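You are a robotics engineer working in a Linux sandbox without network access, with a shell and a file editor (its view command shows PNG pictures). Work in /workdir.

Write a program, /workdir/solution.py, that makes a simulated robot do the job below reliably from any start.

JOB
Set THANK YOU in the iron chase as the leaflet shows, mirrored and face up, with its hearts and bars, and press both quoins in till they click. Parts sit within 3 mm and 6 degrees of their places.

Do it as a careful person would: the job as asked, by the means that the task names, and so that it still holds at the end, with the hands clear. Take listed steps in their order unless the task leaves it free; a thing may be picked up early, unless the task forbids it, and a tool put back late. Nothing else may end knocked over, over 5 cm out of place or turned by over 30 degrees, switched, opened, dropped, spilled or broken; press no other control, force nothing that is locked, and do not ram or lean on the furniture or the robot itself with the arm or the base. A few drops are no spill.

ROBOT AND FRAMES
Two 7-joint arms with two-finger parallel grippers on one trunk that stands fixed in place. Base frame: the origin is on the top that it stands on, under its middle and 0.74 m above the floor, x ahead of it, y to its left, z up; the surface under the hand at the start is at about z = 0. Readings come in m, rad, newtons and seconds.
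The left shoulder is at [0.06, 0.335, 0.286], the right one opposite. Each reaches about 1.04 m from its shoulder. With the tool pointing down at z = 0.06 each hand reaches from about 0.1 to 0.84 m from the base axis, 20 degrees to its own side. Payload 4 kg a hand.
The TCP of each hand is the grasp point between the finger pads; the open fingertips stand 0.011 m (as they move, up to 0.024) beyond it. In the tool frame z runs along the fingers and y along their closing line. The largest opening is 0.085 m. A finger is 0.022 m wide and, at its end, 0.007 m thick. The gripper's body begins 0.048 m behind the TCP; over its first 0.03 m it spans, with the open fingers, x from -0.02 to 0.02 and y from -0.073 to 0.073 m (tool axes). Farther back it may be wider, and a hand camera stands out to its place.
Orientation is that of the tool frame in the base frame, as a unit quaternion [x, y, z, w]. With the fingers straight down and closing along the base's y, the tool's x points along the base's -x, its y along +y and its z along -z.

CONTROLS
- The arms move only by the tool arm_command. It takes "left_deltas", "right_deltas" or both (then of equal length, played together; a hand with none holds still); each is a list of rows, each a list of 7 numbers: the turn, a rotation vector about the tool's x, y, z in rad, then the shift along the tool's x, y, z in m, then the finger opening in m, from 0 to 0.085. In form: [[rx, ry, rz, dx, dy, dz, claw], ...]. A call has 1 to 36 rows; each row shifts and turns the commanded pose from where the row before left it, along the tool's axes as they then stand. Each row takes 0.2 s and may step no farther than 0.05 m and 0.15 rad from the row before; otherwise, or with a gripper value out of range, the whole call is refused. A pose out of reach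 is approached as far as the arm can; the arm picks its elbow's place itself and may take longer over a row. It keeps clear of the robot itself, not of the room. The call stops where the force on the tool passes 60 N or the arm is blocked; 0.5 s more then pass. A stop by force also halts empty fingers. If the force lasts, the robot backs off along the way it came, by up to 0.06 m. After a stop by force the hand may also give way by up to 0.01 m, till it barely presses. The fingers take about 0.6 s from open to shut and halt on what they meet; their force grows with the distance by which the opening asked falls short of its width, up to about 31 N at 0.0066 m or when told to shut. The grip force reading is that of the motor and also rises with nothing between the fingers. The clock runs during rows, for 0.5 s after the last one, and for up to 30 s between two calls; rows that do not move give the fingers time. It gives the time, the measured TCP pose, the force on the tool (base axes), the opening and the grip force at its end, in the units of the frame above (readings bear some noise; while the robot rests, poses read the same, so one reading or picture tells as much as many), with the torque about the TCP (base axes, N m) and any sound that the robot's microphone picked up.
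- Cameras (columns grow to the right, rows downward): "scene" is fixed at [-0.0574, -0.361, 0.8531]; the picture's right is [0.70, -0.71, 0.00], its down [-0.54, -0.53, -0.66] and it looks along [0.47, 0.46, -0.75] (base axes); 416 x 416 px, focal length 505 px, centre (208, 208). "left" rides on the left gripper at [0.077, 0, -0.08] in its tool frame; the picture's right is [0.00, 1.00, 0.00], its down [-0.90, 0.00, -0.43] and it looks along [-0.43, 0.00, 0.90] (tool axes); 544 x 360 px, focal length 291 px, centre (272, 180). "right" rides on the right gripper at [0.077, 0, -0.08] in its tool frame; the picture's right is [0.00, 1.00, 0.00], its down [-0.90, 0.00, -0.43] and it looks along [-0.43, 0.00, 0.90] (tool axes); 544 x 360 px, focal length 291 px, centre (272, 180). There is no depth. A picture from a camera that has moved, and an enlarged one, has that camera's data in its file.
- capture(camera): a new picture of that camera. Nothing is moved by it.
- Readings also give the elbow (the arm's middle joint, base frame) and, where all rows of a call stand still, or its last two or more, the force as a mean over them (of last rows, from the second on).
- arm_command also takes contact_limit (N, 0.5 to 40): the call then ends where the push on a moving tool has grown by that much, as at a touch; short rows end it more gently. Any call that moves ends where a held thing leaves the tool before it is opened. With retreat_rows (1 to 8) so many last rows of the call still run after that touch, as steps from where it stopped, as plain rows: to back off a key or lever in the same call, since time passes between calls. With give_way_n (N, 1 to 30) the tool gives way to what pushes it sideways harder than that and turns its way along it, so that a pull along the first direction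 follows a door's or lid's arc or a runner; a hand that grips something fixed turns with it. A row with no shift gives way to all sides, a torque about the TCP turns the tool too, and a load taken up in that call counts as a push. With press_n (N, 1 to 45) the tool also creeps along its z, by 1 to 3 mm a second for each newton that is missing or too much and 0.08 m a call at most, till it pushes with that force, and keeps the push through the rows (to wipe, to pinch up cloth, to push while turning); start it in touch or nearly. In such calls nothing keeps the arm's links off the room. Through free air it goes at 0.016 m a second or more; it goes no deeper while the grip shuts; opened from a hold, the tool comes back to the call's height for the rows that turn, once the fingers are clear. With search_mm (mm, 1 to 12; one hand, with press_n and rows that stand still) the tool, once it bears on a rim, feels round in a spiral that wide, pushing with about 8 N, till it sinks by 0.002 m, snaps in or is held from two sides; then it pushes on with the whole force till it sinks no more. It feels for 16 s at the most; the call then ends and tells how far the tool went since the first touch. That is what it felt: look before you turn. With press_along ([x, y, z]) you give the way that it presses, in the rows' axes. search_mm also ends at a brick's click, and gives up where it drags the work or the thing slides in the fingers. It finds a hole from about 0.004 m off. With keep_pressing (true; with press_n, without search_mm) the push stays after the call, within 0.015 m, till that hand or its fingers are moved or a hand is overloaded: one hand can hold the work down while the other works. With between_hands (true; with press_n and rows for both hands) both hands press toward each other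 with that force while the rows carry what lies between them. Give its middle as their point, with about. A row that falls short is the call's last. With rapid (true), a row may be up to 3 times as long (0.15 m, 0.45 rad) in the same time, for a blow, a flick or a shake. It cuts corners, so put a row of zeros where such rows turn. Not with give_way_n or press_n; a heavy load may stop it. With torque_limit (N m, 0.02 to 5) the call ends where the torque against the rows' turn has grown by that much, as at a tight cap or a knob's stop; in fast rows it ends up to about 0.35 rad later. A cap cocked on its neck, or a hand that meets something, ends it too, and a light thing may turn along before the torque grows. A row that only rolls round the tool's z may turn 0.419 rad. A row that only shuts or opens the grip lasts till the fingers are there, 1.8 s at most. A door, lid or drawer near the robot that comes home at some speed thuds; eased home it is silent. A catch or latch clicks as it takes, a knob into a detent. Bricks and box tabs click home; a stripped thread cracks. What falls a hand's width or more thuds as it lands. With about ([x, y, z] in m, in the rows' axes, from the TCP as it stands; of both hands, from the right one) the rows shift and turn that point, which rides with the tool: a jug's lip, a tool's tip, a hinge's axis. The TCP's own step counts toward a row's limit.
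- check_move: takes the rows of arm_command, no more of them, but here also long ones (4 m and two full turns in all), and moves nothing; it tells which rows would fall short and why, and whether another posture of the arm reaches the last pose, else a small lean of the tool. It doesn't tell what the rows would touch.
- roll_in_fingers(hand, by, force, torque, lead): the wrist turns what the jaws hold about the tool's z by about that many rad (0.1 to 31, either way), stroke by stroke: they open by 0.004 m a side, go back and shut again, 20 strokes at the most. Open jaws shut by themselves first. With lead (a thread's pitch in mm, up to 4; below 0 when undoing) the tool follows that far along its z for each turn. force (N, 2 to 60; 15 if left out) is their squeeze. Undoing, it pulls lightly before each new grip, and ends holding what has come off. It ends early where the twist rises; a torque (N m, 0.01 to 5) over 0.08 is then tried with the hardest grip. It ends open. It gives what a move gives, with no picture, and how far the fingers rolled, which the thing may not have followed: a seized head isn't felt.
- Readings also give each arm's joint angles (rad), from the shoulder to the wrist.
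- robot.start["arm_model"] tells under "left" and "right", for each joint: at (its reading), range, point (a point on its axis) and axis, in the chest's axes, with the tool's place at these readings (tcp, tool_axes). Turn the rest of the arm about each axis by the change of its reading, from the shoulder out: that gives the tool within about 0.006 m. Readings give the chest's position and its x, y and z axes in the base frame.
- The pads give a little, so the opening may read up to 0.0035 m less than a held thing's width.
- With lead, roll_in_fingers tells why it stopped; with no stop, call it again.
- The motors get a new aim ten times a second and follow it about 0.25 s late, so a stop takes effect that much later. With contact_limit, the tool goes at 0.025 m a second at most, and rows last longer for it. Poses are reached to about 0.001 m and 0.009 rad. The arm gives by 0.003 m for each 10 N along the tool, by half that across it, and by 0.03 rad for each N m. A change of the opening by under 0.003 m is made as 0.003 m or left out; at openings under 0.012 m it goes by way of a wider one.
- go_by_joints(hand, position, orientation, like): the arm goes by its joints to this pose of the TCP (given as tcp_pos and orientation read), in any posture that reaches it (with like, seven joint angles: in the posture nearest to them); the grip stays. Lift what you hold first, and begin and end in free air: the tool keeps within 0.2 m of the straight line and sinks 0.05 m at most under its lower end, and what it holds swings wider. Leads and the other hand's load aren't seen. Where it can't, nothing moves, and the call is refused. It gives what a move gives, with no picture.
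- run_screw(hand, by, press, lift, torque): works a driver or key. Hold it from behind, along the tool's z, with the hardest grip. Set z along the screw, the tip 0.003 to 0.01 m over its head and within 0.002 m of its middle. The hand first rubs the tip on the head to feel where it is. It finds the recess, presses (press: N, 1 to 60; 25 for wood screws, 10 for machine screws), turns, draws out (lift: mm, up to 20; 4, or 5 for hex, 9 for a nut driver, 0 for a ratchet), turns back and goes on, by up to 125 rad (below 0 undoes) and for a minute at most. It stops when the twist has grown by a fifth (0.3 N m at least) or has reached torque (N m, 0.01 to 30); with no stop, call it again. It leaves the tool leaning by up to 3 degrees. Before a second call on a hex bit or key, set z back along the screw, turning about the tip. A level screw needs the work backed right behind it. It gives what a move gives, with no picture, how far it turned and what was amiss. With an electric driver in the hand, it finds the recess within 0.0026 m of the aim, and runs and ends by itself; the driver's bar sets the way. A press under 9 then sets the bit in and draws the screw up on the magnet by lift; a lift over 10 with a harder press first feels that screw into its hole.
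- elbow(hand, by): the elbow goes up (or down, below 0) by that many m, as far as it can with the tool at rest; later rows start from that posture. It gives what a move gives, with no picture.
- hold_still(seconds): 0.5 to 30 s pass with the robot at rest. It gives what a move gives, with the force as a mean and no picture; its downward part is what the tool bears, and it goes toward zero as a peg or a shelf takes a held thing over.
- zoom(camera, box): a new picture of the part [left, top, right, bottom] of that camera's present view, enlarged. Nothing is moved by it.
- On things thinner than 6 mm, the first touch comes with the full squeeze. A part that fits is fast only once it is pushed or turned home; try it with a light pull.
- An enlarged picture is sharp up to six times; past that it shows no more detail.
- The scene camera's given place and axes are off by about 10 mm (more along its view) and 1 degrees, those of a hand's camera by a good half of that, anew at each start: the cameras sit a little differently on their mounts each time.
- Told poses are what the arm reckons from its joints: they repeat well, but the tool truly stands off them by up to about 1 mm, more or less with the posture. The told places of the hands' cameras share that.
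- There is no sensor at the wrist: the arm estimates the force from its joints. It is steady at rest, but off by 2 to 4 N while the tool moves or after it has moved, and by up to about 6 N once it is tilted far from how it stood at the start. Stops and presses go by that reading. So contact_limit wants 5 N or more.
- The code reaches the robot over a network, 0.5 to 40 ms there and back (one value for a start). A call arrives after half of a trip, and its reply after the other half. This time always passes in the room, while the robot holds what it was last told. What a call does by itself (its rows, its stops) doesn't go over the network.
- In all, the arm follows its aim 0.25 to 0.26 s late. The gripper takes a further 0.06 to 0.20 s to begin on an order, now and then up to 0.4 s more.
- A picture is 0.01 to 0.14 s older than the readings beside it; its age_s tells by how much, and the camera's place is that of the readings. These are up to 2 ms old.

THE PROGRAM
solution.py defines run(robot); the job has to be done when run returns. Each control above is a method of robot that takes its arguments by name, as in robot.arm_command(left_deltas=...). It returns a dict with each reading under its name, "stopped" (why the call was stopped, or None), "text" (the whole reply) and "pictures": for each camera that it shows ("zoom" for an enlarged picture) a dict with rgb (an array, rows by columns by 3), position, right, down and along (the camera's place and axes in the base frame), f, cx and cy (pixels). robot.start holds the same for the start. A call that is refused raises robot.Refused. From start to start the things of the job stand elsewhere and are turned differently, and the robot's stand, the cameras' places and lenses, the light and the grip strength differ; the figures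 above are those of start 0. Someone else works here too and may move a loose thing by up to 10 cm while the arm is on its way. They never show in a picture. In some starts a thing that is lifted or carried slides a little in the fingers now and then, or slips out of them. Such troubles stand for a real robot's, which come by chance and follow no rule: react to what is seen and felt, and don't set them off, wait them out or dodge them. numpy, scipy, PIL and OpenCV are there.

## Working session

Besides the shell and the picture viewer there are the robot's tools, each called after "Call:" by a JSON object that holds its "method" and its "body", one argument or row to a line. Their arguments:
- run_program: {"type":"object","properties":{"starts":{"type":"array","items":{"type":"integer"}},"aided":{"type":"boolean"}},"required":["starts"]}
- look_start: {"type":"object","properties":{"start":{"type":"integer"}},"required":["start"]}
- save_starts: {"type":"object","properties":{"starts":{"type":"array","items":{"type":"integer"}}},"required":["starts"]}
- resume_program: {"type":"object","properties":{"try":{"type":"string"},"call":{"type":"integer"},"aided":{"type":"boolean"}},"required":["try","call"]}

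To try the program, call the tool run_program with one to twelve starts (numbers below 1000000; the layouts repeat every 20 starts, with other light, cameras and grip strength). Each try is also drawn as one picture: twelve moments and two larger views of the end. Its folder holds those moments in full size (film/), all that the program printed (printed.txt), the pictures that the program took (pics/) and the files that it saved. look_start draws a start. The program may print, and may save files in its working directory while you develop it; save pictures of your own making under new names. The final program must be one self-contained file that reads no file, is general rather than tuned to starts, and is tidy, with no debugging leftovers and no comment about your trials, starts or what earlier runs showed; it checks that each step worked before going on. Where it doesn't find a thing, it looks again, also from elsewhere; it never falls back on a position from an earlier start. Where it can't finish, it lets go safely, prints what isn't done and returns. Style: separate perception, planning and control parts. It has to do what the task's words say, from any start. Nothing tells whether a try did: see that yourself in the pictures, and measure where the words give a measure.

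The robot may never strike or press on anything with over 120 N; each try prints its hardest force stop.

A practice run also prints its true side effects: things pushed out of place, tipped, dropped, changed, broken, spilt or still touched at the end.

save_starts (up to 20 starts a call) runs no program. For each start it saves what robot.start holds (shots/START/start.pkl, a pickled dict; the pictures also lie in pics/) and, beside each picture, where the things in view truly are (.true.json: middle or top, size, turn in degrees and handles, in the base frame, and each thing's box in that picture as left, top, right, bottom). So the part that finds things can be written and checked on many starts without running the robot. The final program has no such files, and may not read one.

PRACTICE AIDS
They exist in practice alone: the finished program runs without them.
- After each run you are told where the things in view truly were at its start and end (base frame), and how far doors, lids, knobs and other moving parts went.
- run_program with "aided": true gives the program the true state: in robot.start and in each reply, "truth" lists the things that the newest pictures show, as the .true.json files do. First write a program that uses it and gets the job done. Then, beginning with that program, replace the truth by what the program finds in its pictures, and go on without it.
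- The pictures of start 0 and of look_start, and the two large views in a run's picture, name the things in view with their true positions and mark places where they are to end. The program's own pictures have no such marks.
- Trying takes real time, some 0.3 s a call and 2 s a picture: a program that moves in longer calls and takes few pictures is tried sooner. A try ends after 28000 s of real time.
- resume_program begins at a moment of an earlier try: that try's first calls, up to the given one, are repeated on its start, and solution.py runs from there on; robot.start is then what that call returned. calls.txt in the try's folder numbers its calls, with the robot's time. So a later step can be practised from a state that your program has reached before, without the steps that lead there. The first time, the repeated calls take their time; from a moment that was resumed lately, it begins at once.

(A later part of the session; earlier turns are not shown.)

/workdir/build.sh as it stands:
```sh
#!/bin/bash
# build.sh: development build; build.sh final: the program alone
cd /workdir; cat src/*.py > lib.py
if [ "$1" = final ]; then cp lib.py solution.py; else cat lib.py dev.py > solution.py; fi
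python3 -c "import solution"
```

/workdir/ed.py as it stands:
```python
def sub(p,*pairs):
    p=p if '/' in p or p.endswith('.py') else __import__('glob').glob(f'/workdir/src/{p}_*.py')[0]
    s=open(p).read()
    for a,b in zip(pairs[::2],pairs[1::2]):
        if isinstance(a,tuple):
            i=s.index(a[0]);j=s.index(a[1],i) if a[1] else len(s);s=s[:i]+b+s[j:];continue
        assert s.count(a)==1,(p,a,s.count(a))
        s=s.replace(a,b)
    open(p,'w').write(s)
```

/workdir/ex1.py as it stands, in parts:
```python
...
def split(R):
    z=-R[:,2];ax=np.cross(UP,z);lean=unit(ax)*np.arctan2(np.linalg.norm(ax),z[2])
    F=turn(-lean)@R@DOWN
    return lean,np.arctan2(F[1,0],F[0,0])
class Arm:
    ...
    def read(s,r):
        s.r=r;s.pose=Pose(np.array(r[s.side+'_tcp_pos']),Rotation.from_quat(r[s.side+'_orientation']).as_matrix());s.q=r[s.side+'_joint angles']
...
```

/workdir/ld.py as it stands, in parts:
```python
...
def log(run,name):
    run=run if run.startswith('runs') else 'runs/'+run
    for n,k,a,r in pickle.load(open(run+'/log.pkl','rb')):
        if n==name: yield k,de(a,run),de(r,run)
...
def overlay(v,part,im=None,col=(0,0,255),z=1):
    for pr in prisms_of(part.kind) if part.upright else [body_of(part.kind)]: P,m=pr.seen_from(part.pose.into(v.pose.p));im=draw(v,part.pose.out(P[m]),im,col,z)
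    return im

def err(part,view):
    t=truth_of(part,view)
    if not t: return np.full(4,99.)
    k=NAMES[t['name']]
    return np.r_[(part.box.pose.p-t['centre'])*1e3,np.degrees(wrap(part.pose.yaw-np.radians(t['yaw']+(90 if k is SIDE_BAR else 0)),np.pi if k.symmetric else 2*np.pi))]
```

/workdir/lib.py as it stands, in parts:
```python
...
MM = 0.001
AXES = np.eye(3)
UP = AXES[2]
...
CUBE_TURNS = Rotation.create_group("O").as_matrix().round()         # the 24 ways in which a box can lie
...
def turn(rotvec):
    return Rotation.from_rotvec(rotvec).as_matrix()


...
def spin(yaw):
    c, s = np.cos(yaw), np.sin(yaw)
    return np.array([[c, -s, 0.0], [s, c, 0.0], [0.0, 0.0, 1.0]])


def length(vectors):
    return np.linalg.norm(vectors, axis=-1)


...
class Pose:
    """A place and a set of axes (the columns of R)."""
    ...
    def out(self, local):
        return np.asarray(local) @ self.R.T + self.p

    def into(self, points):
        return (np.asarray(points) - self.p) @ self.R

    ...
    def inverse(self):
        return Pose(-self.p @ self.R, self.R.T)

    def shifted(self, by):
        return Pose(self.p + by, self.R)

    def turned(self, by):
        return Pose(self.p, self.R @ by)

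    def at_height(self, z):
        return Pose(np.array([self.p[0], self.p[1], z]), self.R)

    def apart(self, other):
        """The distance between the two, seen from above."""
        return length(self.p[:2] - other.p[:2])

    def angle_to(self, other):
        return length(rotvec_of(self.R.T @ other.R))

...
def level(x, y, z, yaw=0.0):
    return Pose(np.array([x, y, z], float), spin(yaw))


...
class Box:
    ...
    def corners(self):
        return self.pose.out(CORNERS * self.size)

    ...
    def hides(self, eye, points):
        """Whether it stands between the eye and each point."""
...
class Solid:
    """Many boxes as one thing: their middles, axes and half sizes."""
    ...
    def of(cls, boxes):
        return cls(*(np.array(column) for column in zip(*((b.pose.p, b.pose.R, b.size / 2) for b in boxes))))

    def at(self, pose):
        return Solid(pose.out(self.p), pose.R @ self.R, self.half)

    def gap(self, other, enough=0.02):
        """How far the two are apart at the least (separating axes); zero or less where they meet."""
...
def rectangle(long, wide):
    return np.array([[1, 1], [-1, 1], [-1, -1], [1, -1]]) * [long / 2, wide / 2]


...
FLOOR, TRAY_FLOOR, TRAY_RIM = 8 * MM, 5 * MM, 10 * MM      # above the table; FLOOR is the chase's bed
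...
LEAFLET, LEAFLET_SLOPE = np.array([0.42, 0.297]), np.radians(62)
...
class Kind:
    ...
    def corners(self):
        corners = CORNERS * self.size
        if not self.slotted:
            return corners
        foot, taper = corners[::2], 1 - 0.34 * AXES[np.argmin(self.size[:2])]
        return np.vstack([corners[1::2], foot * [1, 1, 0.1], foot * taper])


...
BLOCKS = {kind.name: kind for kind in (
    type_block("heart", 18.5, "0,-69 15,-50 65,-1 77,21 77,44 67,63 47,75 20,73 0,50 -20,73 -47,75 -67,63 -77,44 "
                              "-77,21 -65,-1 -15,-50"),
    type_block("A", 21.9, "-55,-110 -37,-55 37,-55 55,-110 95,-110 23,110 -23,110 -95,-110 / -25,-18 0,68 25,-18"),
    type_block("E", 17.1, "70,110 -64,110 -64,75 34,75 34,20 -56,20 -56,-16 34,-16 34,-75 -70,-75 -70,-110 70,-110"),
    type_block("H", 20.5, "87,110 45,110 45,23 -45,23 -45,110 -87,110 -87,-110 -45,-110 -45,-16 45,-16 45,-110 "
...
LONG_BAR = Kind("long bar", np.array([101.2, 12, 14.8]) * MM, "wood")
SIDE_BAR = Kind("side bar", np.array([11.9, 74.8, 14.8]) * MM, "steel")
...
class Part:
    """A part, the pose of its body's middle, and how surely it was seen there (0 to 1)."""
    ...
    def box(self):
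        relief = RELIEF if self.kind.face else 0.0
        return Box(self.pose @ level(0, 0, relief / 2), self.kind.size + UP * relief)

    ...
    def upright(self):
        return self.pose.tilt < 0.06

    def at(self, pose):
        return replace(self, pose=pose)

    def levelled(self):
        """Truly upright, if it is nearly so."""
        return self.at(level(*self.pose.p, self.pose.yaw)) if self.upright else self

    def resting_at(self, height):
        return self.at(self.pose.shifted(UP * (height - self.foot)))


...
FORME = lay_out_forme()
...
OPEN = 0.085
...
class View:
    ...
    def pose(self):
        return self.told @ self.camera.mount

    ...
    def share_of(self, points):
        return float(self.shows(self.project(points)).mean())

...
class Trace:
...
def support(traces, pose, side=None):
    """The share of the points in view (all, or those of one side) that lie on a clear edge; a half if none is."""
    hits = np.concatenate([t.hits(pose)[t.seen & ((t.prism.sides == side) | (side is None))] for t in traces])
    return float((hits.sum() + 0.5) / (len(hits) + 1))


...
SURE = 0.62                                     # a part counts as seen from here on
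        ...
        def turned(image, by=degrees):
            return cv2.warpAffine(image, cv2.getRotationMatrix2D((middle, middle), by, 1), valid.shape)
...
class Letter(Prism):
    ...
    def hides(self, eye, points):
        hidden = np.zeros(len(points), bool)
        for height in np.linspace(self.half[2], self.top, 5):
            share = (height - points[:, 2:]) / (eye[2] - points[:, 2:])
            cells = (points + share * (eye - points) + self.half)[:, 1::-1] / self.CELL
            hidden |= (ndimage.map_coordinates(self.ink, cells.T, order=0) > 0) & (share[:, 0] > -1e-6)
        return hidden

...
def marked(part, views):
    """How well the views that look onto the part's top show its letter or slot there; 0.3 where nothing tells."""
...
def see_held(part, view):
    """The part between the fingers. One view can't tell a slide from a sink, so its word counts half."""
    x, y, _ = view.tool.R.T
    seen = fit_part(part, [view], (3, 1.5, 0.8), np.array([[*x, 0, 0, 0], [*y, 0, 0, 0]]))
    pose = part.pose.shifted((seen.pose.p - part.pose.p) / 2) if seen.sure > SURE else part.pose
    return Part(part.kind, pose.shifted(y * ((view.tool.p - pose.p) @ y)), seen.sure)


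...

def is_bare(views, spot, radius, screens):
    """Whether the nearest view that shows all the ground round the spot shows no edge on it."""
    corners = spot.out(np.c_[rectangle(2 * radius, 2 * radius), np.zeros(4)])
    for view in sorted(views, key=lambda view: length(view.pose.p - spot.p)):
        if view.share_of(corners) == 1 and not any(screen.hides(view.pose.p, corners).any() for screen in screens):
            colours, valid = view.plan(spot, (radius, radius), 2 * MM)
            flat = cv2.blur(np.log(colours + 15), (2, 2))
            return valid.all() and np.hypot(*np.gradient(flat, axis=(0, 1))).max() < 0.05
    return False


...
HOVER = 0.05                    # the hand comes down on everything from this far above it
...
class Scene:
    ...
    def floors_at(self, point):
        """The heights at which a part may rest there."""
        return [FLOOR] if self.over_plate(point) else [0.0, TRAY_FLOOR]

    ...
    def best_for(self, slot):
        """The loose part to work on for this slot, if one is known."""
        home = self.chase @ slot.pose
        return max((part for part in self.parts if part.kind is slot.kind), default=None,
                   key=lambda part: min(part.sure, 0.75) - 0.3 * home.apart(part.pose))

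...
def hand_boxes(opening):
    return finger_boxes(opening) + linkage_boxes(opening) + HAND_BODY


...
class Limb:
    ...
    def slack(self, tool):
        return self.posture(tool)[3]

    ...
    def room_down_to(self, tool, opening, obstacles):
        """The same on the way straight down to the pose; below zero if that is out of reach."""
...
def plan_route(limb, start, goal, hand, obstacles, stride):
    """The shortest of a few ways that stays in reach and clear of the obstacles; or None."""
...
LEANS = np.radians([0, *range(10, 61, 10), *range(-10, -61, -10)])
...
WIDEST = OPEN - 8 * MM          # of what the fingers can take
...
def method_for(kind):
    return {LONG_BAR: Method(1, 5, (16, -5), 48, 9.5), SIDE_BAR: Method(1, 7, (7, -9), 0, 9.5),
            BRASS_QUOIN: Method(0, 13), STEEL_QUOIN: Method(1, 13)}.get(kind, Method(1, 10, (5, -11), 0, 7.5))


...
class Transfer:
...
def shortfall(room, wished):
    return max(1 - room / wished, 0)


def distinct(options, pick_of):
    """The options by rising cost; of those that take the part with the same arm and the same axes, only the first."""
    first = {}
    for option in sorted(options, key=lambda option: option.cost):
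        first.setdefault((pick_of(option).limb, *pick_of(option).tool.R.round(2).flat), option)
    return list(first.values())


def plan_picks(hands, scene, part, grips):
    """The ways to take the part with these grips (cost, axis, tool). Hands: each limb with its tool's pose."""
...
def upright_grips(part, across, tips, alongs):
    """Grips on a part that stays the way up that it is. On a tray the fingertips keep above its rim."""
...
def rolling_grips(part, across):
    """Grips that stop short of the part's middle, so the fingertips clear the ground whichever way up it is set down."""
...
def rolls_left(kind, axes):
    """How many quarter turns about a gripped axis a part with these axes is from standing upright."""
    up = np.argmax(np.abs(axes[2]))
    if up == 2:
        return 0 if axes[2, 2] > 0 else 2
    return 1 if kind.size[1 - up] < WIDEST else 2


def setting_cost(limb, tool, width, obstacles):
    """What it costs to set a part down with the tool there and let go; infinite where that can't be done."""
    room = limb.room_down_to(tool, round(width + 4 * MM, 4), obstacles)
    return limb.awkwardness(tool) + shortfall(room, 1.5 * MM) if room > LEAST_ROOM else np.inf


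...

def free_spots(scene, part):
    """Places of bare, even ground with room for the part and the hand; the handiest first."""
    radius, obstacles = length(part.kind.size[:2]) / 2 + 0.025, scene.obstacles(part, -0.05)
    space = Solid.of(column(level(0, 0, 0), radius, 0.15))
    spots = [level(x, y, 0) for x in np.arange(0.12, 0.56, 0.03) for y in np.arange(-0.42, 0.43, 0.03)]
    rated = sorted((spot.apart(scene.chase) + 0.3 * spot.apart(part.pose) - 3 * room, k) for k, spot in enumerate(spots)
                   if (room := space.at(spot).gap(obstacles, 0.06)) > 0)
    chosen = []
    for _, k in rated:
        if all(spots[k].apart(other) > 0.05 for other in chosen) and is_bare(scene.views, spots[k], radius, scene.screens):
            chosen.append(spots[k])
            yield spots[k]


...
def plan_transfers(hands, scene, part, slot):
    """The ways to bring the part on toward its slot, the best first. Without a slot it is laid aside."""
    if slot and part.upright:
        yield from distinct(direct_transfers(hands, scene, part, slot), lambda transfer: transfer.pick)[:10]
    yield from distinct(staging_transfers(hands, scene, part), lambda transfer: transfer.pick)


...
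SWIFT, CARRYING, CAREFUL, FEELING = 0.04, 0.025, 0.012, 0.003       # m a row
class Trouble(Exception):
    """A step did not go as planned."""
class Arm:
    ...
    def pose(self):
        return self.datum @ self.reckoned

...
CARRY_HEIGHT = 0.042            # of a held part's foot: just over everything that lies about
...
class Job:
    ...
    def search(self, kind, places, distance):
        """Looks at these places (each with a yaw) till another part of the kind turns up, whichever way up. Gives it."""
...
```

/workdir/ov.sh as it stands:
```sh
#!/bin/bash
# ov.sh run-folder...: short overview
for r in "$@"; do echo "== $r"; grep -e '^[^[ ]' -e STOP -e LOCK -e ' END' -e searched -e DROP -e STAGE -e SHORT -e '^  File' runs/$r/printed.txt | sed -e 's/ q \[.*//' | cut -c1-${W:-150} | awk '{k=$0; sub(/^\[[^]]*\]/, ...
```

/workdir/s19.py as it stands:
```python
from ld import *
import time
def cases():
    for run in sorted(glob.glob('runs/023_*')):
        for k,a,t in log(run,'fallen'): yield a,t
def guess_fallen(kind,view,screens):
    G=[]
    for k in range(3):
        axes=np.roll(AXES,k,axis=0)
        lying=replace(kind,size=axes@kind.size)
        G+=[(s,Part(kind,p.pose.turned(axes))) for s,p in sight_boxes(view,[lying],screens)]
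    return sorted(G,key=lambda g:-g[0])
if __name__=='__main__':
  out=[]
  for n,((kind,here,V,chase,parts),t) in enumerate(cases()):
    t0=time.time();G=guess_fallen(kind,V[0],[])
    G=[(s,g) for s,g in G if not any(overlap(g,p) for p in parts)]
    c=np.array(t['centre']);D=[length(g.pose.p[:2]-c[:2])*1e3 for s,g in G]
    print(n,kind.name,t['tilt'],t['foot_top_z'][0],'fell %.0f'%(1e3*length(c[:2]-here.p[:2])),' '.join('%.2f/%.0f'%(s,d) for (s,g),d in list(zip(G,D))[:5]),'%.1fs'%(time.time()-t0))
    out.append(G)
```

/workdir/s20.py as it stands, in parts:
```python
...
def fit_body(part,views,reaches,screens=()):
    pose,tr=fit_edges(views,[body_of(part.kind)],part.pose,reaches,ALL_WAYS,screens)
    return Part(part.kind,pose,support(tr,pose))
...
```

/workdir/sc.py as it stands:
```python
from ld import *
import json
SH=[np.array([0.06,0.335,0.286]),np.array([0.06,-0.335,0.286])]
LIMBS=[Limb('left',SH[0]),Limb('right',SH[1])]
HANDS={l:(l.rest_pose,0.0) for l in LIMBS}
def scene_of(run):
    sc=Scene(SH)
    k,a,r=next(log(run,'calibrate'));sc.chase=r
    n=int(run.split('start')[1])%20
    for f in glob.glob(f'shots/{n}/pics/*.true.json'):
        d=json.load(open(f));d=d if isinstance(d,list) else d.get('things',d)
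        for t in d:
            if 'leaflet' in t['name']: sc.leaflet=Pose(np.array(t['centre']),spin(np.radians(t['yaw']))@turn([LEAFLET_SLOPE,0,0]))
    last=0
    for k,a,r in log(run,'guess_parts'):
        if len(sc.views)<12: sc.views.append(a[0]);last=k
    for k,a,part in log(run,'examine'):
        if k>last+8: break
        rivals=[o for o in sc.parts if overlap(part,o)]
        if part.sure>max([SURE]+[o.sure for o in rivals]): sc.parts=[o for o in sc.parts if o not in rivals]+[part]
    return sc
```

```bash
cd /workdir; cat s12.py; cat s20.py | head -40; cat > s24.py <<'EOF'
from ld import *
import sys
run,call=sys.argv[1].split(':')
for k,a,r in log(run,'see_fallen'):
    if k==int(call):
        guess,eye,views,screens=a
        options=[fit_body(r.at(r.pose.turned(way)),views,(4,2.5,1.5,1),screens=screens) for way in CUBE_TURNS]
        for p in sorted(options,key=lambda p:-p.sure-marked(p,views))[:12]: print('%.2f %.2f'%(p.sure,marked(p,views)),p.pose.R[2],'foot %.1f'%(p.foot*1e3),err(p,views[0]))
        cv2.imwrite('v/m.png',np.vstack([np.hstack([overlay(v,r) for v in vs]) for vs in (views[:2],views[2:4])]))
EOF
python3 s24.py 027_start10:741
```

```text
# s12.py run:call ... : overlays of locate / see_held / see_in_chase at these calls
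from ld import *
import sys
ims=[]
for arg in sys.argv[1:]:
    run,c=arg.split(':')
    for name in ('locate','see_held','see_in_chase','see_fallen'):
        for k,a,r in log(run,name):
            if k!=int(c): continue
            for v in a[1] if isinstance(a[1],list) else [a[1]]:
                im=None
                if name=='see_held': im=overlay(v,a[0],im,(0,255,0))
                for p,s in zip(r,FORME) if isinstance(r,list) else [(r,None)]:
                    im=overlay(v,p,im)
                    if s and (p.sure<0.7 or length(a[2].into(p.pose.p)-s.pose.p)>0.0012): print(k,p.kind.name,round(p.sure,2),((a[2].into(p.pose.p)-s.pose.p)*1e3).round(1),err(p,v).round(1))
                ims.append(im)
mont(ims,'v/m.png',2)
from s19 import *
from scipy.spatial import ConvexHull
class Body(Edges):
    def __init__(self, corners, tone, letter=None):
        hull = ConvexHull(corners)
        edges = [(*corners[np.delete(face, k)], hull.equations[[i, j], :3]) for i, face in enumerate(hull.simplices)
                 for k, j in enumerate(hull.neighbors[i]) if i < j and hull.equations[i, :3] @ hull.equations[j, :3] < 0.99]
        super().__init__([(a, b, unit(normals.sum(0))) for a, b, normals in edges], tone)
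        self.normals, self.letter = np.array([edges[side][2] for side in self.sides]), letter
    def seen_from(self, eye):
        facing = np.sum(np.einsum("ij,ikj->ik", eye - self.points, self.normals) > 0, axis=1)
        seen = facing > 0 if self.tone is None else facing == 1
        if self.letter:
            seen &= ~self.letter.hides(eye, self.points - Letter.MARGIN * self.outward * [1, 1, 0])
        return self.points, seen
def corners_of(kind,inset=0.34,knee=0.1):
    corners=CORNERS*(kind.size-BEVEL)
    if not kind.slotted: return corners
    low=corners[::2]
    return np.vstack([corners[1::2],low*[1,1,knee],low*(1-inset*AXES[np.argmin(kind.size[:2])])])
TURNS=Rotation.create_group('O').as_matrix().round()
@lru_cache
def body_of(kind): return Body(corners_of(kind),{'type':-YELLOW,'wood':-RED}.get(kind.material))
def fit_body(part,views,reaches,screens=()):
    pose,tr=fit_edges(views,[body_of(part.kind)],part.pose,reaches,ALL_WAYS,screens)
    return Part(part.kind,pose,support(tr,pose))
def see(guess,views):
    top=guess.pose.p+UP*(guess.pose.p[2]-guess.foot);ray=top-views[0].pose.p
    side=[guess.pose.R[:,k] for k in range(3) if abs(guess.pose.R[2,k])<.5]
    tilts=[turn(a*s) for a in side for s in (-.45,.45)]+[AXES]
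    starts=[guess.at(Pose(guess.pose.p+ray*(f*MM-guess.foot)/ray[2],T@guess.pose.R)) for f in (0,7,14,21,30) for T in tilts]
    best=surest(fit_body(s,views[1:],(6,4,2.5,1.5)) for s in starts)
    return sorted((fit_body(best.at(best.pose.turned(T)),views[1:],(4,2.5,1.5,1)) for T in TURNS),key=lambda p:-p.sure)
if __name__=='__main__':
  import sys
  ims=[]
  for n,((kind,here,V,chase,parts),t) in enumerate(cases()):
    if sys.argv[1:] and str(n) not in sys.argv[1:]: continue
    t0=time.time();c=np.array(t['centre'])
    G=[g for s,g in guess_fallen(kind,V[0],[]) if length(g.pose.p[:2]-c[:2])<0.02]
0.75 0.30 [-0.01 -0.03 -1.  ] foot -0.9 [-0.04  2.54 -0.39  0.03]
0.75 0.30 [ 0.01  0.03 -1.  ] foot -0.9 [-0.04  2.54 -0.39  0.03]
0.71 0.30 [-0.    1.   -0.01] foot -4.0 [ 1.25  2.49 -2.51 -0.01]
0.71 0.30 [ 0.   -1.   -0.01] foot -4.0 [ 1.25  2.49 -2.51 -0.01]
0.49 0.30 [-1.   -0.01  0.03] foot -21.0 [ 0.97  1.92 -2.86 73.48]
0.49 0.30 [1.   0.01 0.03] foot -21.0 [ 0.97  1.92 -2.86 73.48]
0.73 0.00 [-0.01 -0.07  1.  ] foot -1.4 [ 3.35  2.43 -0.27  0.3 ]
0.73 0.00 [0.01 0.07 1.  ] foot -1.4 [ 3.35  2.43 -0.27  0.3 ]
0.69 0.00 [0.01 1.   0.05] foot -1.4 [ 0.79  2.61  0.63 -0.29]
0.69 0.00 [-0.01 -1.    0.05] foot -1.4 [ 0.79  2.61  0.63 -0.29]
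0.38 0.30 [0.19 0.98 0.01] foot -9.4 [ 1.9   2.15 -2.82 89.69]
0.38 0.30 [-0.19 -0.98  0.01] foot -9.4 [ 1.9   2.15 -2.82 89.69]
```

View /workdir/v/m.png

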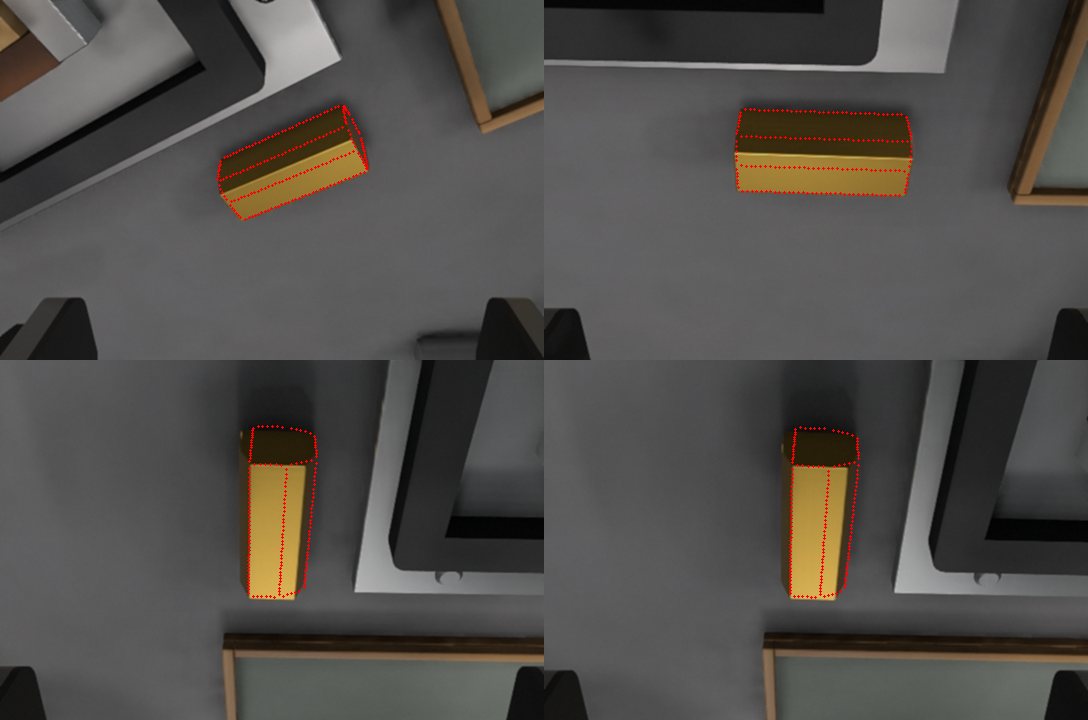

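```bash
cd /workdir; cat > /tmp/p.py <<'EOF'
from ed import sub
sub('e',
('def staging_picks(', 'def plan_transfers('),
'''def plain_grips(part, across):
    """Grips at the part's middle and toward its ends."""
    play = np.ptp(part.box.corners @ np.cross(part.pose.R[:, across], UP)) / 2 - 7 * MM
    alongs = [(share * 3 * MM, share * play) for share in (0, -0.6, 0.6, -1, 1)]
    return upright_grips(part, across, min(method_for(part.kind).tips, 10) * MM, alongs)


def turnings(part):
    """Each axis on which the part can be gripped, a way up that this can give it, and whether that is nearer upright."""
    kind, up = part.kind, part.pose.R[2]
    for across, way in product(np.flatnonzero((kind.size < WIDEST) & (np.abs(up) < 0.6)), CUBE_TURNS):
        rolling = rolls_left(kind, way) < rolls_left(kind, part.pose.R)
        if way[0, across] == 1 and (rolling or way[2] @ up == np.abs(up).max()):
            yield across, way, rolling


def lean_when(way, part, tool):
    """How far the tool leans when the part that it holds is that way up."""
    return np.arccos(np.clip(-way[2] @ part.pose.R.T @ tool.R[:, 2], -1, 1))


def next_roll_cost(hands, scene, part):
    """What it costs to take a part that lies so for a turn nearer upright; infinite where that can't be done."""
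    grips = [grip for across, way, rolling in turnings(part) if rolling for grip in rolling_grips(part, across)
             if max(lean_when(up, part, grip[2]) for up in (way, part.pose.R)) < 0.9]
    return min((pick.cost for pick in plan_picks(hands, scene, part, grips[::2])), default=np.inf) if grips else 0.0


def staging_transfers(hands, scene, part):
    """The ways to bring the part to a free spot, where it can be taken anew; if it fell over, a turn nearer upright."""
    spots, obstacles = list(islice(free_spots(scene, part), 7)), scene.obstacles(part)
    for across, way, rolling in turnings(part):
        grips = list((rolling_grips if rolling else plain_grips)(part, across))
        costs = {pick: pick.cost + (2 * lean ** 4 if rolling else 10)
                 for pick in distinct(plan_picks(hands, scene, part, grips), lambda pick: pick)
                 if (lean := lean_when(way, part, pick.tool)) < LEANS.max() + 0.1}
        for (rank, spot), eighth in product(enumerate(spots), range(8 if costs else 0)):
            goal = Part(part.kind, Pose(spot.p, spin(scene.chase.yaw + eighth * np.pi / 4) @ way)).resting_at(0.0)
            extra = next_roll_cost(hands, scene, goal) + 0.1 * (rank + goal.pose.angle_to(scene.chase))
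            for pick in sorted(costs, key=costs.get)[:8 if extra < np.inf else 0]:
                tool = goal.pose @ part.pose.inverse() @ pick.tool
                cost = costs[pick] + extra + setting_cost(pick.limb, tool, pick.width, obstacles)
                if cost < np.inf:
                    yield Transfer(pick, goal.pose, cost + 3 * shortfall(pick.limb.slack(tool), 0.3))


''',
'''    if part.foot > TRAY_FLOOR / 2 or part.kind.face:
        tips = max(tips, TRAY_RIM + MM - part.foot)
''','''    tips = max(tips, top - 0.022, TRAY_RIM + MM - part.foot if part.foot > TRAY_FLOOR / 2 or part.kind.face else 0)
''',
'''    def update(self, old, new):''','''    def lose(self, part):
        """Forgets the part's place, so that it is sought anew."""
        self.update(part, None)
        self.lost.append(part)

    def doubt_round(self, pose):
        """Marks the parts near this place as unsure: what fell or was moved there may have shifted them."""
        self.parts = [replace(part, sure=SURE) if part.pose.apart(pose) < 0.07 else part for part in self.parts]

    def update(self, old, new):''')
sub('d','''    return Part(part.kind, pose, support(traces, pose) + 0.15)
''','''    sunk = max(-part.at(pose).foot - 1.5 * MM, 0)
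    return Part(part.kind, pose, support(traces, pose) + 0.15 - sunk / 0.025)
''',
'''    options = [fit_body(body.at(body.pose.turned(way)), views, (4, 2.5, 1.5, 1), screens=screens) for way in CUBE_TURNS]
    return max(options, key=lambda part: part.sure + marked(part, views) + 0.01 * part.pose.R[2, 2]).levelled()
''','''    for _ in range(2):
        options = [fit_body(body.at(body.pose.turned(way)), views, (4, 2.5, 1.5, 1), screens=screens) for way in CUBE_TURNS]
        body = max(options, key=lambda part: part.sure + marked(part, views) + 0.01 * part.pose.R[2, 2])
    return body.levelled()
''',
('def as_felt(','def see_held('),'''def as_felt(part, width):
    """A long bar looks much the same on its side: how it truly lies, if its width between the fingers tells that."""
    if part.kind is LONG_BAR and abs(np.ptp(part.box.corners[:, 2]) - width) < MM:
        rolled = (part.pose.turned(turn(AXES[0] * quarter * np.pi / 2)) for quarter in (1, -1))
        return part.at(min(rolled, key=lambda pose: pose.tilt)).levelled().resting_at(part.foot)
    return None


''')
sub('g','''            self.scene.update(part, None)
            self.scene.lost.append(part)
''','''            self.scene.lose(part)
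''','''        raise Trouble("no way to take it")''','''        self.scene.lose(part)
        raise Trouble("no way to take it")''',
'''            self.scene.update(part, as_felt(part, arm.width))
''','''            if not self.scene.update(part, as_felt(part, arm.width)):
                self.scene.lose(part)
''',
'''        return self.search(part.kind, places, 0.24)''','''        self.scene.doubt_round(part.pose)
        return self.search(part.kind, places, 0.24)''',
'''            self.scene.lost.append(arm.load)''','''            self.scene.lose(arm.load)''')
EOF
python3 /tmp/p.py; ./build.sh; cat > s25.py <<'EOF'
# random fallen poses: does the planner get them to the slot?
from sc import *
import sys,time
rng=np.random.default_rng(int(sys.argv[1]));runs=['024_start1','024_start2','024_start4','024_start6','024_start9','026_start10','026_start11','024_start7']
S={r:scene_of(r) for r in runs};ALL={r:list(S[r].parts) for r in runs}
def feasible(sc,part,plan):
    limb,tool=plan.pick.limb,plan.pick.tool
    held = part.at(tool.inverse() @ part.pose)
    lifted, over = (part.at(pose).resting_at(CARRY_HEIGHT).pose @ held.pose.inverse() for pose in (part.pose, plan.target))
    loaded = Solid.of([*hand_boxes(round(plan.pick.width, 3)), held.box])
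    return plan_route(limb,limb.rest_pose,tool.shifted(UP*HOVER),Solid.of(hand_boxes(OPEN)),sc.obstacles(),SWIFT) and plan_route(limb,lifted,over,loaded,sc.obstacles(part),SWIFT)
for n in range(int(sys.argv[2])):
    run=runs[n%len(runs)];sc=S[run];sc.parts=list(ALL[run]);sc.filled={};k=rng.integers(15)
    for s in FORME[:k+1]:
        p=sc.best_for(s);sc.update(p,None)
        if s is not FORME[k]: sc.filled[s]=p.at(sc.chase@s.pose)
    slot=FORME[k];home=sc.chase@slot.pose
    while True:
        sh=min(rng.uniform(0,1.3),1);xy=(p.pose.p*(1-sh)+home.p*sh)[:2]+rng.normal(0,.02,2)
        way=CUBE_TURNS[rng.integers(24)]
        if (np.abs(way)@p.kind.size)[2]>0.03: continue
        part=Part(p.kind,Pose(np.r_[xy,0],spin(home.yaw+rng.normal(0,.7))@way)).resting_at(sc.floors_at(np.r_[xy,0])[0]+1e-4)
        if Solid.of([part.box]).gap(sc.obstacles())>0: break
    sc.update(None,part);t=time.time();steps=[];p0=part
    for _ in range(6):
        plan=next((pl for pl in plan_transfers(HANDS,sc,part,slot) if feasible(sc,part,pl)),None)
        steps.append('NOWAY' if not plan else 'final' if plan.final else f'{rolls_left(part.kind,plan.target.R)}@{plan.target.p[0]:.2f},{plan.target.p[1]:.2f}')
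        if not plan or plan.final: break
        part=sc.update(part,part.at(plan.target))
    print(n,run[4:],k,p.kind.name,(sc.chase.into(p0.pose.p)[:2]*1e3).round(),rolls_left(p.kind,p0.pose.R),steps,'%.0fs'%(time.time()-t),flush=True)
EOF
(python3 s25.py 1 32 > v/a1.txt 2>&1 & python3 s25.py 2 32 > v/a2.txt 2>&1; wait); cat v/a1.txt v/a2.txt
```

```text
Still running in the background as job /tmp/bash_jobs.1000/3aab39c02012 (pid 6617).
```

```bash
cd /workdir; cat v/a1.txt v/a2.txt
```

```text
(no output)
```

```bash
cd /workdir; top -bn1 | head -12; kill -- -$(cat /tmp/bash_jobs.1000/3aab39c02012/pid); sleep 1; export OMP_NUM_THREADS=1 OPENBLAS_NUM_THREADS=1; timeout -s INT 60 python3 s25.py 1 3 2>&1 | tail -12
```

```text
top - 04:14:13 up  4:47,  0 users,  load average: 2.06, 1.80, 1.09
Tasks: 85 total, 3 running, 82 sleep, 0 d-sleep, 0 stopped, 0 zombie
%Cpu(s): 97.6 us,  2.4 sy,  0.0 ni,  0.0 id,  0.0 wa,  0.0 hi,  0.0 si,  0.0 st 
MiB Mem :   3984.7 total,   3317.1 free,    562.5 used,    348.2 buff/cache     
MiB Swap:      0.0 total,      0.0 free,      0.0 used.   3422.3 avail Mem 

  PID USER      PR  NI    VIRT    RES    SHR S  %CPU  %MEM     TIME+ COMMAND
 6629 agent     20   0  575500 171332  53092 R  96.1   4.2   9:42.71 python3.13
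 6630 agent     20   0  575500 171136  52868 R  96.1   4.2   9:41.08 python3.13
  443 root      20   0    5556   1116   1000 S   4.8   0.0   0:01.54 memfd:sea+
 6265 root      20   0       0      0      0 I   4.8   0.0   0:07.28 kdamond.0
    1 root      10 -10   66932  14132   9988 S   0.0   0.3   1:04.99 process_a+
    if Solid.of([part.box]).gap(sc.obstacles())>0: break
                                ~~~~~~~~~~~~^^
  File "/workdir/lib.py", line 1020, in obstacles
    boxes += [part.box for part in self.parts + list(self.filled.values()) if part is not but]
              ^^^^^^^^
  File "/workdir/lib.py", line 233, in box
    return Box(self.pose @ level(0, 0, relief / 2), self.kind.size + UP * relief)
               ~~~~~~~~~~^~~~~~~~~~~~~~~~~~~~~~~~~
  File "/workdir/lib.py", line 64, in __matmul__
    return Pose(self.out(other.p), self.R @ other.R)
  File "<string>", line 2, in __init__
KeyboardInterrupt
```

```bash
cd /workdir; export OMP_NUM_THREADS=1 OPENBLAS_NUM_THREADS=1; python3 - <<'EOF'
from ed import sub
sub('sc.py',("    n=int(run","    last=0"),'''    t=next(t for v in a[1] for t in v.truth if 'leaflet' in t['name'])
    sc.leaflet=Pose(np.array(t['centre']),spin(np.radians(t['yaw']))@turn([LEAFLET_SLOPE,0,0]))
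''')
EOF
timeout -s INT 100 python3 s25.py 1 3 2>&1 | tail -12
```

```text
0 start1 7 U [-139.  -47.] 0 ['final'] 1s
1 start2 8 O [-195.   63.] 1 ['1@0.39,0.21', '0@0.39,0.21', 'final'] 16s
2 start4 7 U [-37. -38.] 2 ['1@0.33,0.21', '0@0.33,0.21', 'final'] 22s
```

```bash
cd /workdir; export OMP_NUM_THREADS=1 OPENBLAS_NUM_THREADS=1; (timeout 500 python3 s25.py 1 40 > v/a1.txt 2>&1 & timeout 500 python3 s25.py 2 40 > v/a2.txt 2>&1; wait); cat v/a1.txt v/a2.txt | grep -v " 0 \['final'\]" | cut -c1-130
```

```text
1 start2 8 O [-195.   63.] 1 ['1@0.39,0.21', '0@0.39,0.21', 'final'] 13s
2 start4 7 U [-37. -38.] 2 ['1@0.33,0.21', '0@0.33,0.21', 'final'] 18s
3 start6 4 T [29. 94.] 1 ['1@0.45,-0.21', '0@0.45,-0.21', 'final'] 7s
Traceback (most recent call last):
  File "/workdir/s25.py", line 19, in <module>
    sh=min(rng.uniform(0,1.3),1);xy=(p.pose.p*(1-sh)+home.p*sh)[:2]+rng.normal(0,.02,2)
                                     ^^^^^^
AttributeError: 'NoneType' object has no attribute 'pose'
0 start1 12 side bar [ 67. 110.] 1 ['1@0.54,-0.39', '0@0.54,-0.39', 'final'] 4s
1 start2 6 heart [-123. -196.] 1 ['0@0.33,0.21', 'final'] 7s
2 start4 7 U [-202.  129.] 1 ['1@0.39,0.24', '0@0.21,-0.12', 'final'] 12s
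3 start6 4 T [34. 24.] 1 ['0@0.21,-0.21', 'final'] 7s
Traceback (most recent call last):
  File "/workdir/s25.py", line 16, in <module>
    if s is not FORME[k]: sc.filled[s]=p.at(sc.chase@s.pose)
                                       ^^^^
AttributeError: 'NoneType' object has no attribute 'at'
```

```bash
cd /workdir; export OMP_NUM_THREADS=1 OPENBLAS_NUM_THREADS=1; sed -i "s/p=sc.best_for(s);sc.update(p,None)/p=sc.best_for(s) or Part(s.kind,level(.3,.2,.01));sc.update(p,None)/" s25.py; (timeout 540 python3 s25.py 1 48 > v/a1.txt 2>&1 & timeout 540 python3 s25.py 2 48 > v/a2.txt 2>&1; wait); cat v/a1.txt v/a2.txt | wc -l; cat v/a1.txt v/a2.txt | grep -v -e " 0 \['final'\]" | awk '{print}' | sed -e 's/@[-0-9.,]*//g' | grep -o "[0-9] \['.*\]" | sort | uniq -c; grep NOWAY v/a?.txt; python3 - <<'EOF'
from sc import *
for r in ['024_start9','026_start11']:
    print(r,sorted(p.kind.name for p in scene_of(r).parts))
EOF
grep stock runs/024_start9/printed.txt
```

```text
96
      2 0 ['0', 'final']
     33 1 ['0', 'final']
     16 1 ['1', '0', 'final']
     25 2 ['1', '0', 'final']
      1 2 ['1', '1', '0', 'final']
      1 2 ['1', '1', '1', '1', '1', '1']
      2 2 ['2', '1', '0', 'final']
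      1 2 ['NOWAY']
v/a2.txt:41 start2 5 long bar [  73. -128.] 2 ['NOWAY'] 2s
024_start9 ['A', 'E', 'K', 'N', 'O', 'R', 'T', 'U', 'Y', 'brass quoin', 'heart', 'heart', 'long bar', 'long bar', 'side bar', 'steel quoin']
026_start11 ['A', 'E', 'H', 'K', 'N', 'O', 'R', 'S', 'T', 'U', 'Y', 'brass quoin', 'heart', 'heart', 'long bar', 'long bar', 'side bar', 'steel quoin']
[112 111s] stock 16 A 0.82; E 0.81; K 0.93; N 0.91; O 0.96; R 0.74 [235. 265.  13.]; T 0.87; U 0.90; Y 0.84; brass quoin 0.92; heart 0.97; heart 0.90; long bar 0.93; long bar 0.92; side bar 0.91; steel quoin 0.92
```

```bash
cd /workdir; grep -e "'1@[^']*', '1@" v/a?.txt; ./ov.sh 024_start9
```

```text
v/a1.txt:44 start9 12 side bar [103.  62.] 2 ['1@0.48,0.39', '1@0.48,0.39', '1@0.48,0.39', '1@0.48,0.39', '1@0.48,0.39', '1@0.48,0.39'] 35s
v/a2.txt:10 start4 11 long bar [175.  23.] 2 ['1@0.18,-0.12', '1@0.18,-0.12', '0@0.18,-0.12', 'final'] 12s
== 024_start9
[214 249s] searched H 0.96 [122. -83.  13.]
[420 539s]   plan left STAGE [ 240.  -240.    10.6] c6.8 lean 40
[426 546s]   plan left STAGE [ 240.  -240.    10.6] c6.7 lean 40
[471 607s]   plan left STAGE [ 240.  -240.    10.6] c5.3 lean 10
[477 614s]   plan left STAGE [ 240.  -240.    10.6] c5.2 lean 10
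[645 847s] LOCK brass quoin True
[649 853s] LOCK steel quoin True
[653 858s] END cpu 50
```

```bash
cd /workdir; export OMP_NUM_THREADS=1 OPENBLAS_NUM_THREADS=1; python3 - <<'EOF'
s=open('s25.py').read()
s=s.replace("    sc.update(None,part);t=time","    if sys.argv[3:] and str(n) not in sys.argv[3:]: continue\n    sc.update(None,part);t=time")
s=s.replace("        plan=next((pl","        if sys.argv[3:]: print(part.pose.p,part.pose.R.round(1).tolist(),[(s.p[:2].round(2).tolist()) for s in islice(free_spots(sc,part),7)],[(pl.pick.limb.side[0],round(float(pl.cost),1),bool(feasible(sc,part,pl))) for pl in islice(plan_transfers(HANDS,sc,part,slot),8)])\n        plan=next((pl")
open('s25.py','w').write(s)
EOF
python3 s25.py 1 48 44 | cut -c1-420| head -3;python3 s25.py 2 48 10 41 | cut -c1-420
```

```text
[ 0.31 -0.13  0.02] [[-0.8, 0.6, 0.0], [0.6, 0.8, 0.0], [0.0, 0.0, -1.0]] [[0.27, -0.27], [0.21, -0.27], [0.51, -0.36], [0.42, 0.27], [0.48, 0.33], [0.51, -0.42], [0.48, 0.39]] [('l', 4.7, True), ('l', 5.7, True), ('l', 6.2, True), ('l', 7.8, True), ('r', 11.6, True), ('r', 11.8, True), ('r', 12.0, True), ('l', 12.0, True)]
[0.48 0.39 0.04] [[-1.0, 0.0, -0.0], [0.0, 0.0, -1.0], [0.0, -1.0, 0.0]] [[0.48, 0.33], [0.27, -0.27], [0.42, 0.27], [0.48, 0.39], [0.21, -0.27], [0.51, -0.36], [0.51, -0.42]] [('l', 11.1, True), ('l', 11.2, True), ('l', 11.3, True), ('l', 11.6, True), ('l', 11.7, True), ('l', 11.7, True), ('l', 11.7, True), ('l', 11.9, True)]
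[0.48 0.39 0.04] [[-1.0, 0.0, -0.0], [0.0, 0.0, -1.0], [0.0, -1.0, 0.0]] [[0.48, 0.33], [0.27, -0.27], [0.42, 0.27], [0.48, 0.39], [0.21, -0.27], [0.51, -0.36], [0.51, -0.42]] [('l', 11.1, True), ('l', 11.2, True), ('l', 11.3, True), ('l', 11.6, True), ('l', 11.7, True), ('l', 11.7, True), ('l', 11.7, True), ('l', 11.9, True)]
[ 0.42 -0.15  0.01] [[0.9, -0.4, 0.0], [-0.4, -0.9, 0.0], [0.0, 0.0, -1.0]] [[0.18, -0.12], [0.18, -0.21], [0.12, -0.15], [0.12, 0.12]] [('r', 6.5, True), ('r', 10.0, True), ('l', 12.1, True), ('l', 12.3, True), ('l', 12.4, True), ('l', 12.5, True), ('r', 12.9, True), ('r', 13.0, True)]
[ 0.18 -0.12  0.05] [[0.0, -0.7, -0.7], [0.0, 0.7, -0.7], [1.0, 0.0, 0.0]] [[0.18, -0.12], [0.12, -0.15], [0.18, -0.21], [0.12, 0.12]] [('l', 13.0, True), ('l', 13.0, True), ('l', 13.2, True), ('l', 13.5, True), ('l', 13.5, True), ('l', 13.5, True), ('l', 13.5, True), ('l', 13.5, True)]
[ 0.18 -0.12  0.05] [[0.0, 0.7, 0.7], [0.0, -0.7, 0.7], [1.0, 0.0, 0.0]] [[0.18, -0.12], [0.12, -0.15], [0.18, -0.21], [0.12, 0.12]] [('l', 1.3, True), ('r', 1.5, True), ('l', 1.7, True), ('l', 1.7, True), ('r', 2.2, True), ('l', 2.3, True), ('r', 3.6, True), ('r', 12.0, True)]
[ 0.18 -0.12  0.01] [[1.0, -0.0, 0.0], [0.0, 1.0, 0.0], [0.0, 0.0, 1.0]] [[0.18, -0.12], [0.12, -0.15], [0.18, -0.21], [0.12, 0.12]] [('l', 1.0, True), ('r', 1.0, True), ('l', 1.2, True), ('l', 1.2, True), ('r', 1.2, True), ('l', 1.5, True), ('l', 1.6, True), ('r', 1.9, True)]
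10 start4 11 long bar [175.  23.] 2 ['1@0.18,-0.12', '1@0.18,-0.12', '0@0.18,-0.12', 'final'] 29s
[ 0.27 -0.05  0.01] [[0.8, 0.6, 0.0], [0.6, -0.8, 0.0], [0.0, 0.0, -1.0]] [] []
41 start2 5 long bar [  73. -128.] 2 ['NOWAY'] 3s
```

```bash
cd /workdir; export OMP_NUM_THREADS=1 OPENBLAS_NUM_THREADS=1; cat > /tmp/p.py <<'EOF'
from ed import sub
sub('d',('def is_bare(',None),'''def is_bare(views, box, screens):
    """Whether the nearest view that shows all the ground under the box shows no edge on it."""
    ground = box.pose.at_height(0)
    corners = ground.out(np.c_[rectangle(*box.size[:2]), np.zeros(4)])
    for view in sorted(views, key=lambda view: length(view.pose.p - ground.p)):
        if view.share_of(corners) == 1 and not any(screen.hides(view.pose.p, corners).any() for screen in screens):
            colours, valid = view.plan(ground, box.size[:2] / 2, 2 * MM)
            flat = cv2.blur(np.log(colours + 15), (2, 2))
            return valid.all() and np.hypot(*np.gradient(flat, axis=(0, 1))).max() < 0.05
    return False
''')
sub('e',('def free_spots(','def plain_grips('),'''def room_at(spot, size, obstacles):
    """The space that a part of this size and the fingers need at the spot, and how far that is from the obstacles."""
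    space = Box(spot.at_height(0.075), np.r_[size[:2] + 0.045, 0.15])
    return space, Solid.of([space]).gap(obstacles, 0.06)


def free_spots(scene, part):
    """Places of bare, even ground with room for a small part and the hand; the handiest first."""
    obstacles, chosen = scene.obstacles(part, -0.05), []
    spots = [level(x, y, 0) for x in np.arange(0.12, 0.56, 0.03) for y in np.arange(-0.42, 0.43, 0.03)]
    rooms = {spot: room_at(spot, BLOCKS["K"].size, obstacles) for spot in spots}
    for spot in sorted(spots, key=lambda spot: spot.apart(scene.chase) + 0.3 * spot.apart(part.pose) - 3 * rooms[spot][1]):
        space, room = rooms[spot]
        if room > 0 and all(spot.apart(other) > 0.05 for other in chosen) and is_bare(scene.views, space, scene.screens):
            chosen.append(spot)
            yield spot


def resting_places(scene, part, way, spots):
    """The poses at those spots in which the part could lie that way up, each with its spot's rank."""
    obstacles = scene.obstacles(part, -0.05)
    for (rank, spot), eighth in product(enumerate(spots), range(8)):
        spot = spot.turned(spin(scene.chase.yaw + eighth * np.pi / 4))
        space, room = room_at(spot, np.abs(way) @ part.kind.size, obstacles)
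        if room > 0 and is_bare(scene.views, space, scene.screens):
            yield rank, part.at(spot.turned(way)).resting_at(0.0)


''',
('''        for (rank, spot), eighth in product(enumerate(spots), range(8 if''','''            extra = next_roll'''),
'''        for rank, goal in resting_places(scene, part, way, spots if costs else []):
''','islice(free_spots(scene, part), 7)','islice(free_spots(scene, part), 8)')
EOF
python3 /tmp/p.py; ./build.sh; cat > s26.py <<'EOF'
from sc import *
sc=scene_of('024_start9');sc.parts=[p for p in sc.parts if p.kind.name in 'ERS']
part=Part(SIDE_BAR,Pose(np.array([.48,.39,0]),np.array([[-1.0, 0.0, -0.0], [0.0, 0.0, -1.0], [0.0, -1.0, 0.0]]))).resting_at(0);sc.parts.append(part)
print(next_roll_cost(HANDS,sc,part))
spots=list(islice(free_spots(sc,part),8));ob=sc.obstacles(part)
for across,way,rolling in turnings(part):
    if not rolling: continue
    for pick in distinct(plan_picks(HANDS,sc,part,list(rolling_grips(part,across))),lambda p:p):
        l=lean_when(way,part,pick.tool)
        if l<1.2:
            R=[pick.limb.room_down_to(g.pose@part.pose.inverse()@pick.tool,0.016,ob) for _,g in resting_places(sc,part,way,spots)]
            print(pick.limb.side,np.degrees(l).round(),round(pick.cost,1),len(R),max(R))
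EOF
python3 s26.py
```

```text
0.45528433335500224
left 60.0 0.4 22 -0.021598700947589904
right 50.0 0.5 22 -0.0006991871848273656
right 60.0 0.6 22 -0.0251044641670905
left 60.0 0.9 22 -0.0251044641670905
left 50.0 0.9 22 -0.0006991871848273656
right 60.0 1.0 22 -0.0001262794416287405
```

```bash
cd /workdir; export OMP_NUM_THREADS=1 OPENBLAS_NUM_THREADS=1; cat > /tmp/p.py <<'EOF'
from ed import sub
sub('e','''             if max(lean_when(up, part, grip[2]) for up in (way, part.pose.R)) < 0.9]''','''             if 0.6 < lean_when(way, part, grip[2]) < 0.78]''',
'''            extra = next_roll_cost(hands, scene, goal) + 0.1 * (rank + goal.pose.angle_to(scene.chase))
''','''            in_vain = goal.pose.apart(part.pose) < 0.02 and goal.pose.angle_to(part.pose) < 0.05
            extra = next_roll_cost(hands, scene, goal) + 0.1 * (rank + goal.pose.angle_to(scene.chase)) + 5 * in_vain
''')
EOF
python3 /tmp/p.py; ./build.sh; (timeout 560 python3 s25.py 1 48 > v/a1.txt 2>&1 & timeout 560 python3 s25.py 2 48 > v/a2.txt 2>&1; wait); cat v/a1.txt v/a2.txt | wc -l; cat v/a1.txt v/a2.txt | grep -v -e " 0 \['final'\]" | awk '{print}' | sed -e 's/@[-0-9.,]*//g' | grep -o "[0-9] \['.*\]" | sort | uniq -c; grep NOWAY v/a?.txt;  grep -e "'1@[^']*', '1@" v/a?.txt; awk '{print $NF}' v/a?.txt | sort -n | tail -3
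```

```text
96
      2 0 ['0', 'final']
     32 1 ['0', 'final']
     17 1 ['1', '0', 'final']
     22 2 ['1', '0', 'final']
      1 2 ['1', '1', '0', 'final']
      1 2 ['1', '1', '1', '0', 'final']
      5 2 ['2', '1', '0', 'final']
      1 2 ['2', '2', '2', '1', '0', 'final']
v/a1.txt:18 start4 5 long bar [  71. -147.] 2 ['1@0.36,0.21', '1@0.42,0.21', '0@0.36,0.21', 'final'] 14s
v/a2.txt:41 start2 5 long bar [  73. -128.] 2 ['1@0.36,0.21', '1@0.42,0.21', '1@0.42,0.21', '0@0.36,0.21', 'final'] 21s
27s
29s
34s
```

```bash
cd /workdir; cp -r src src_v3; ./build.sh; cat lib.py dev.py ex8.py > solution.py
```

```text
(no output)
```

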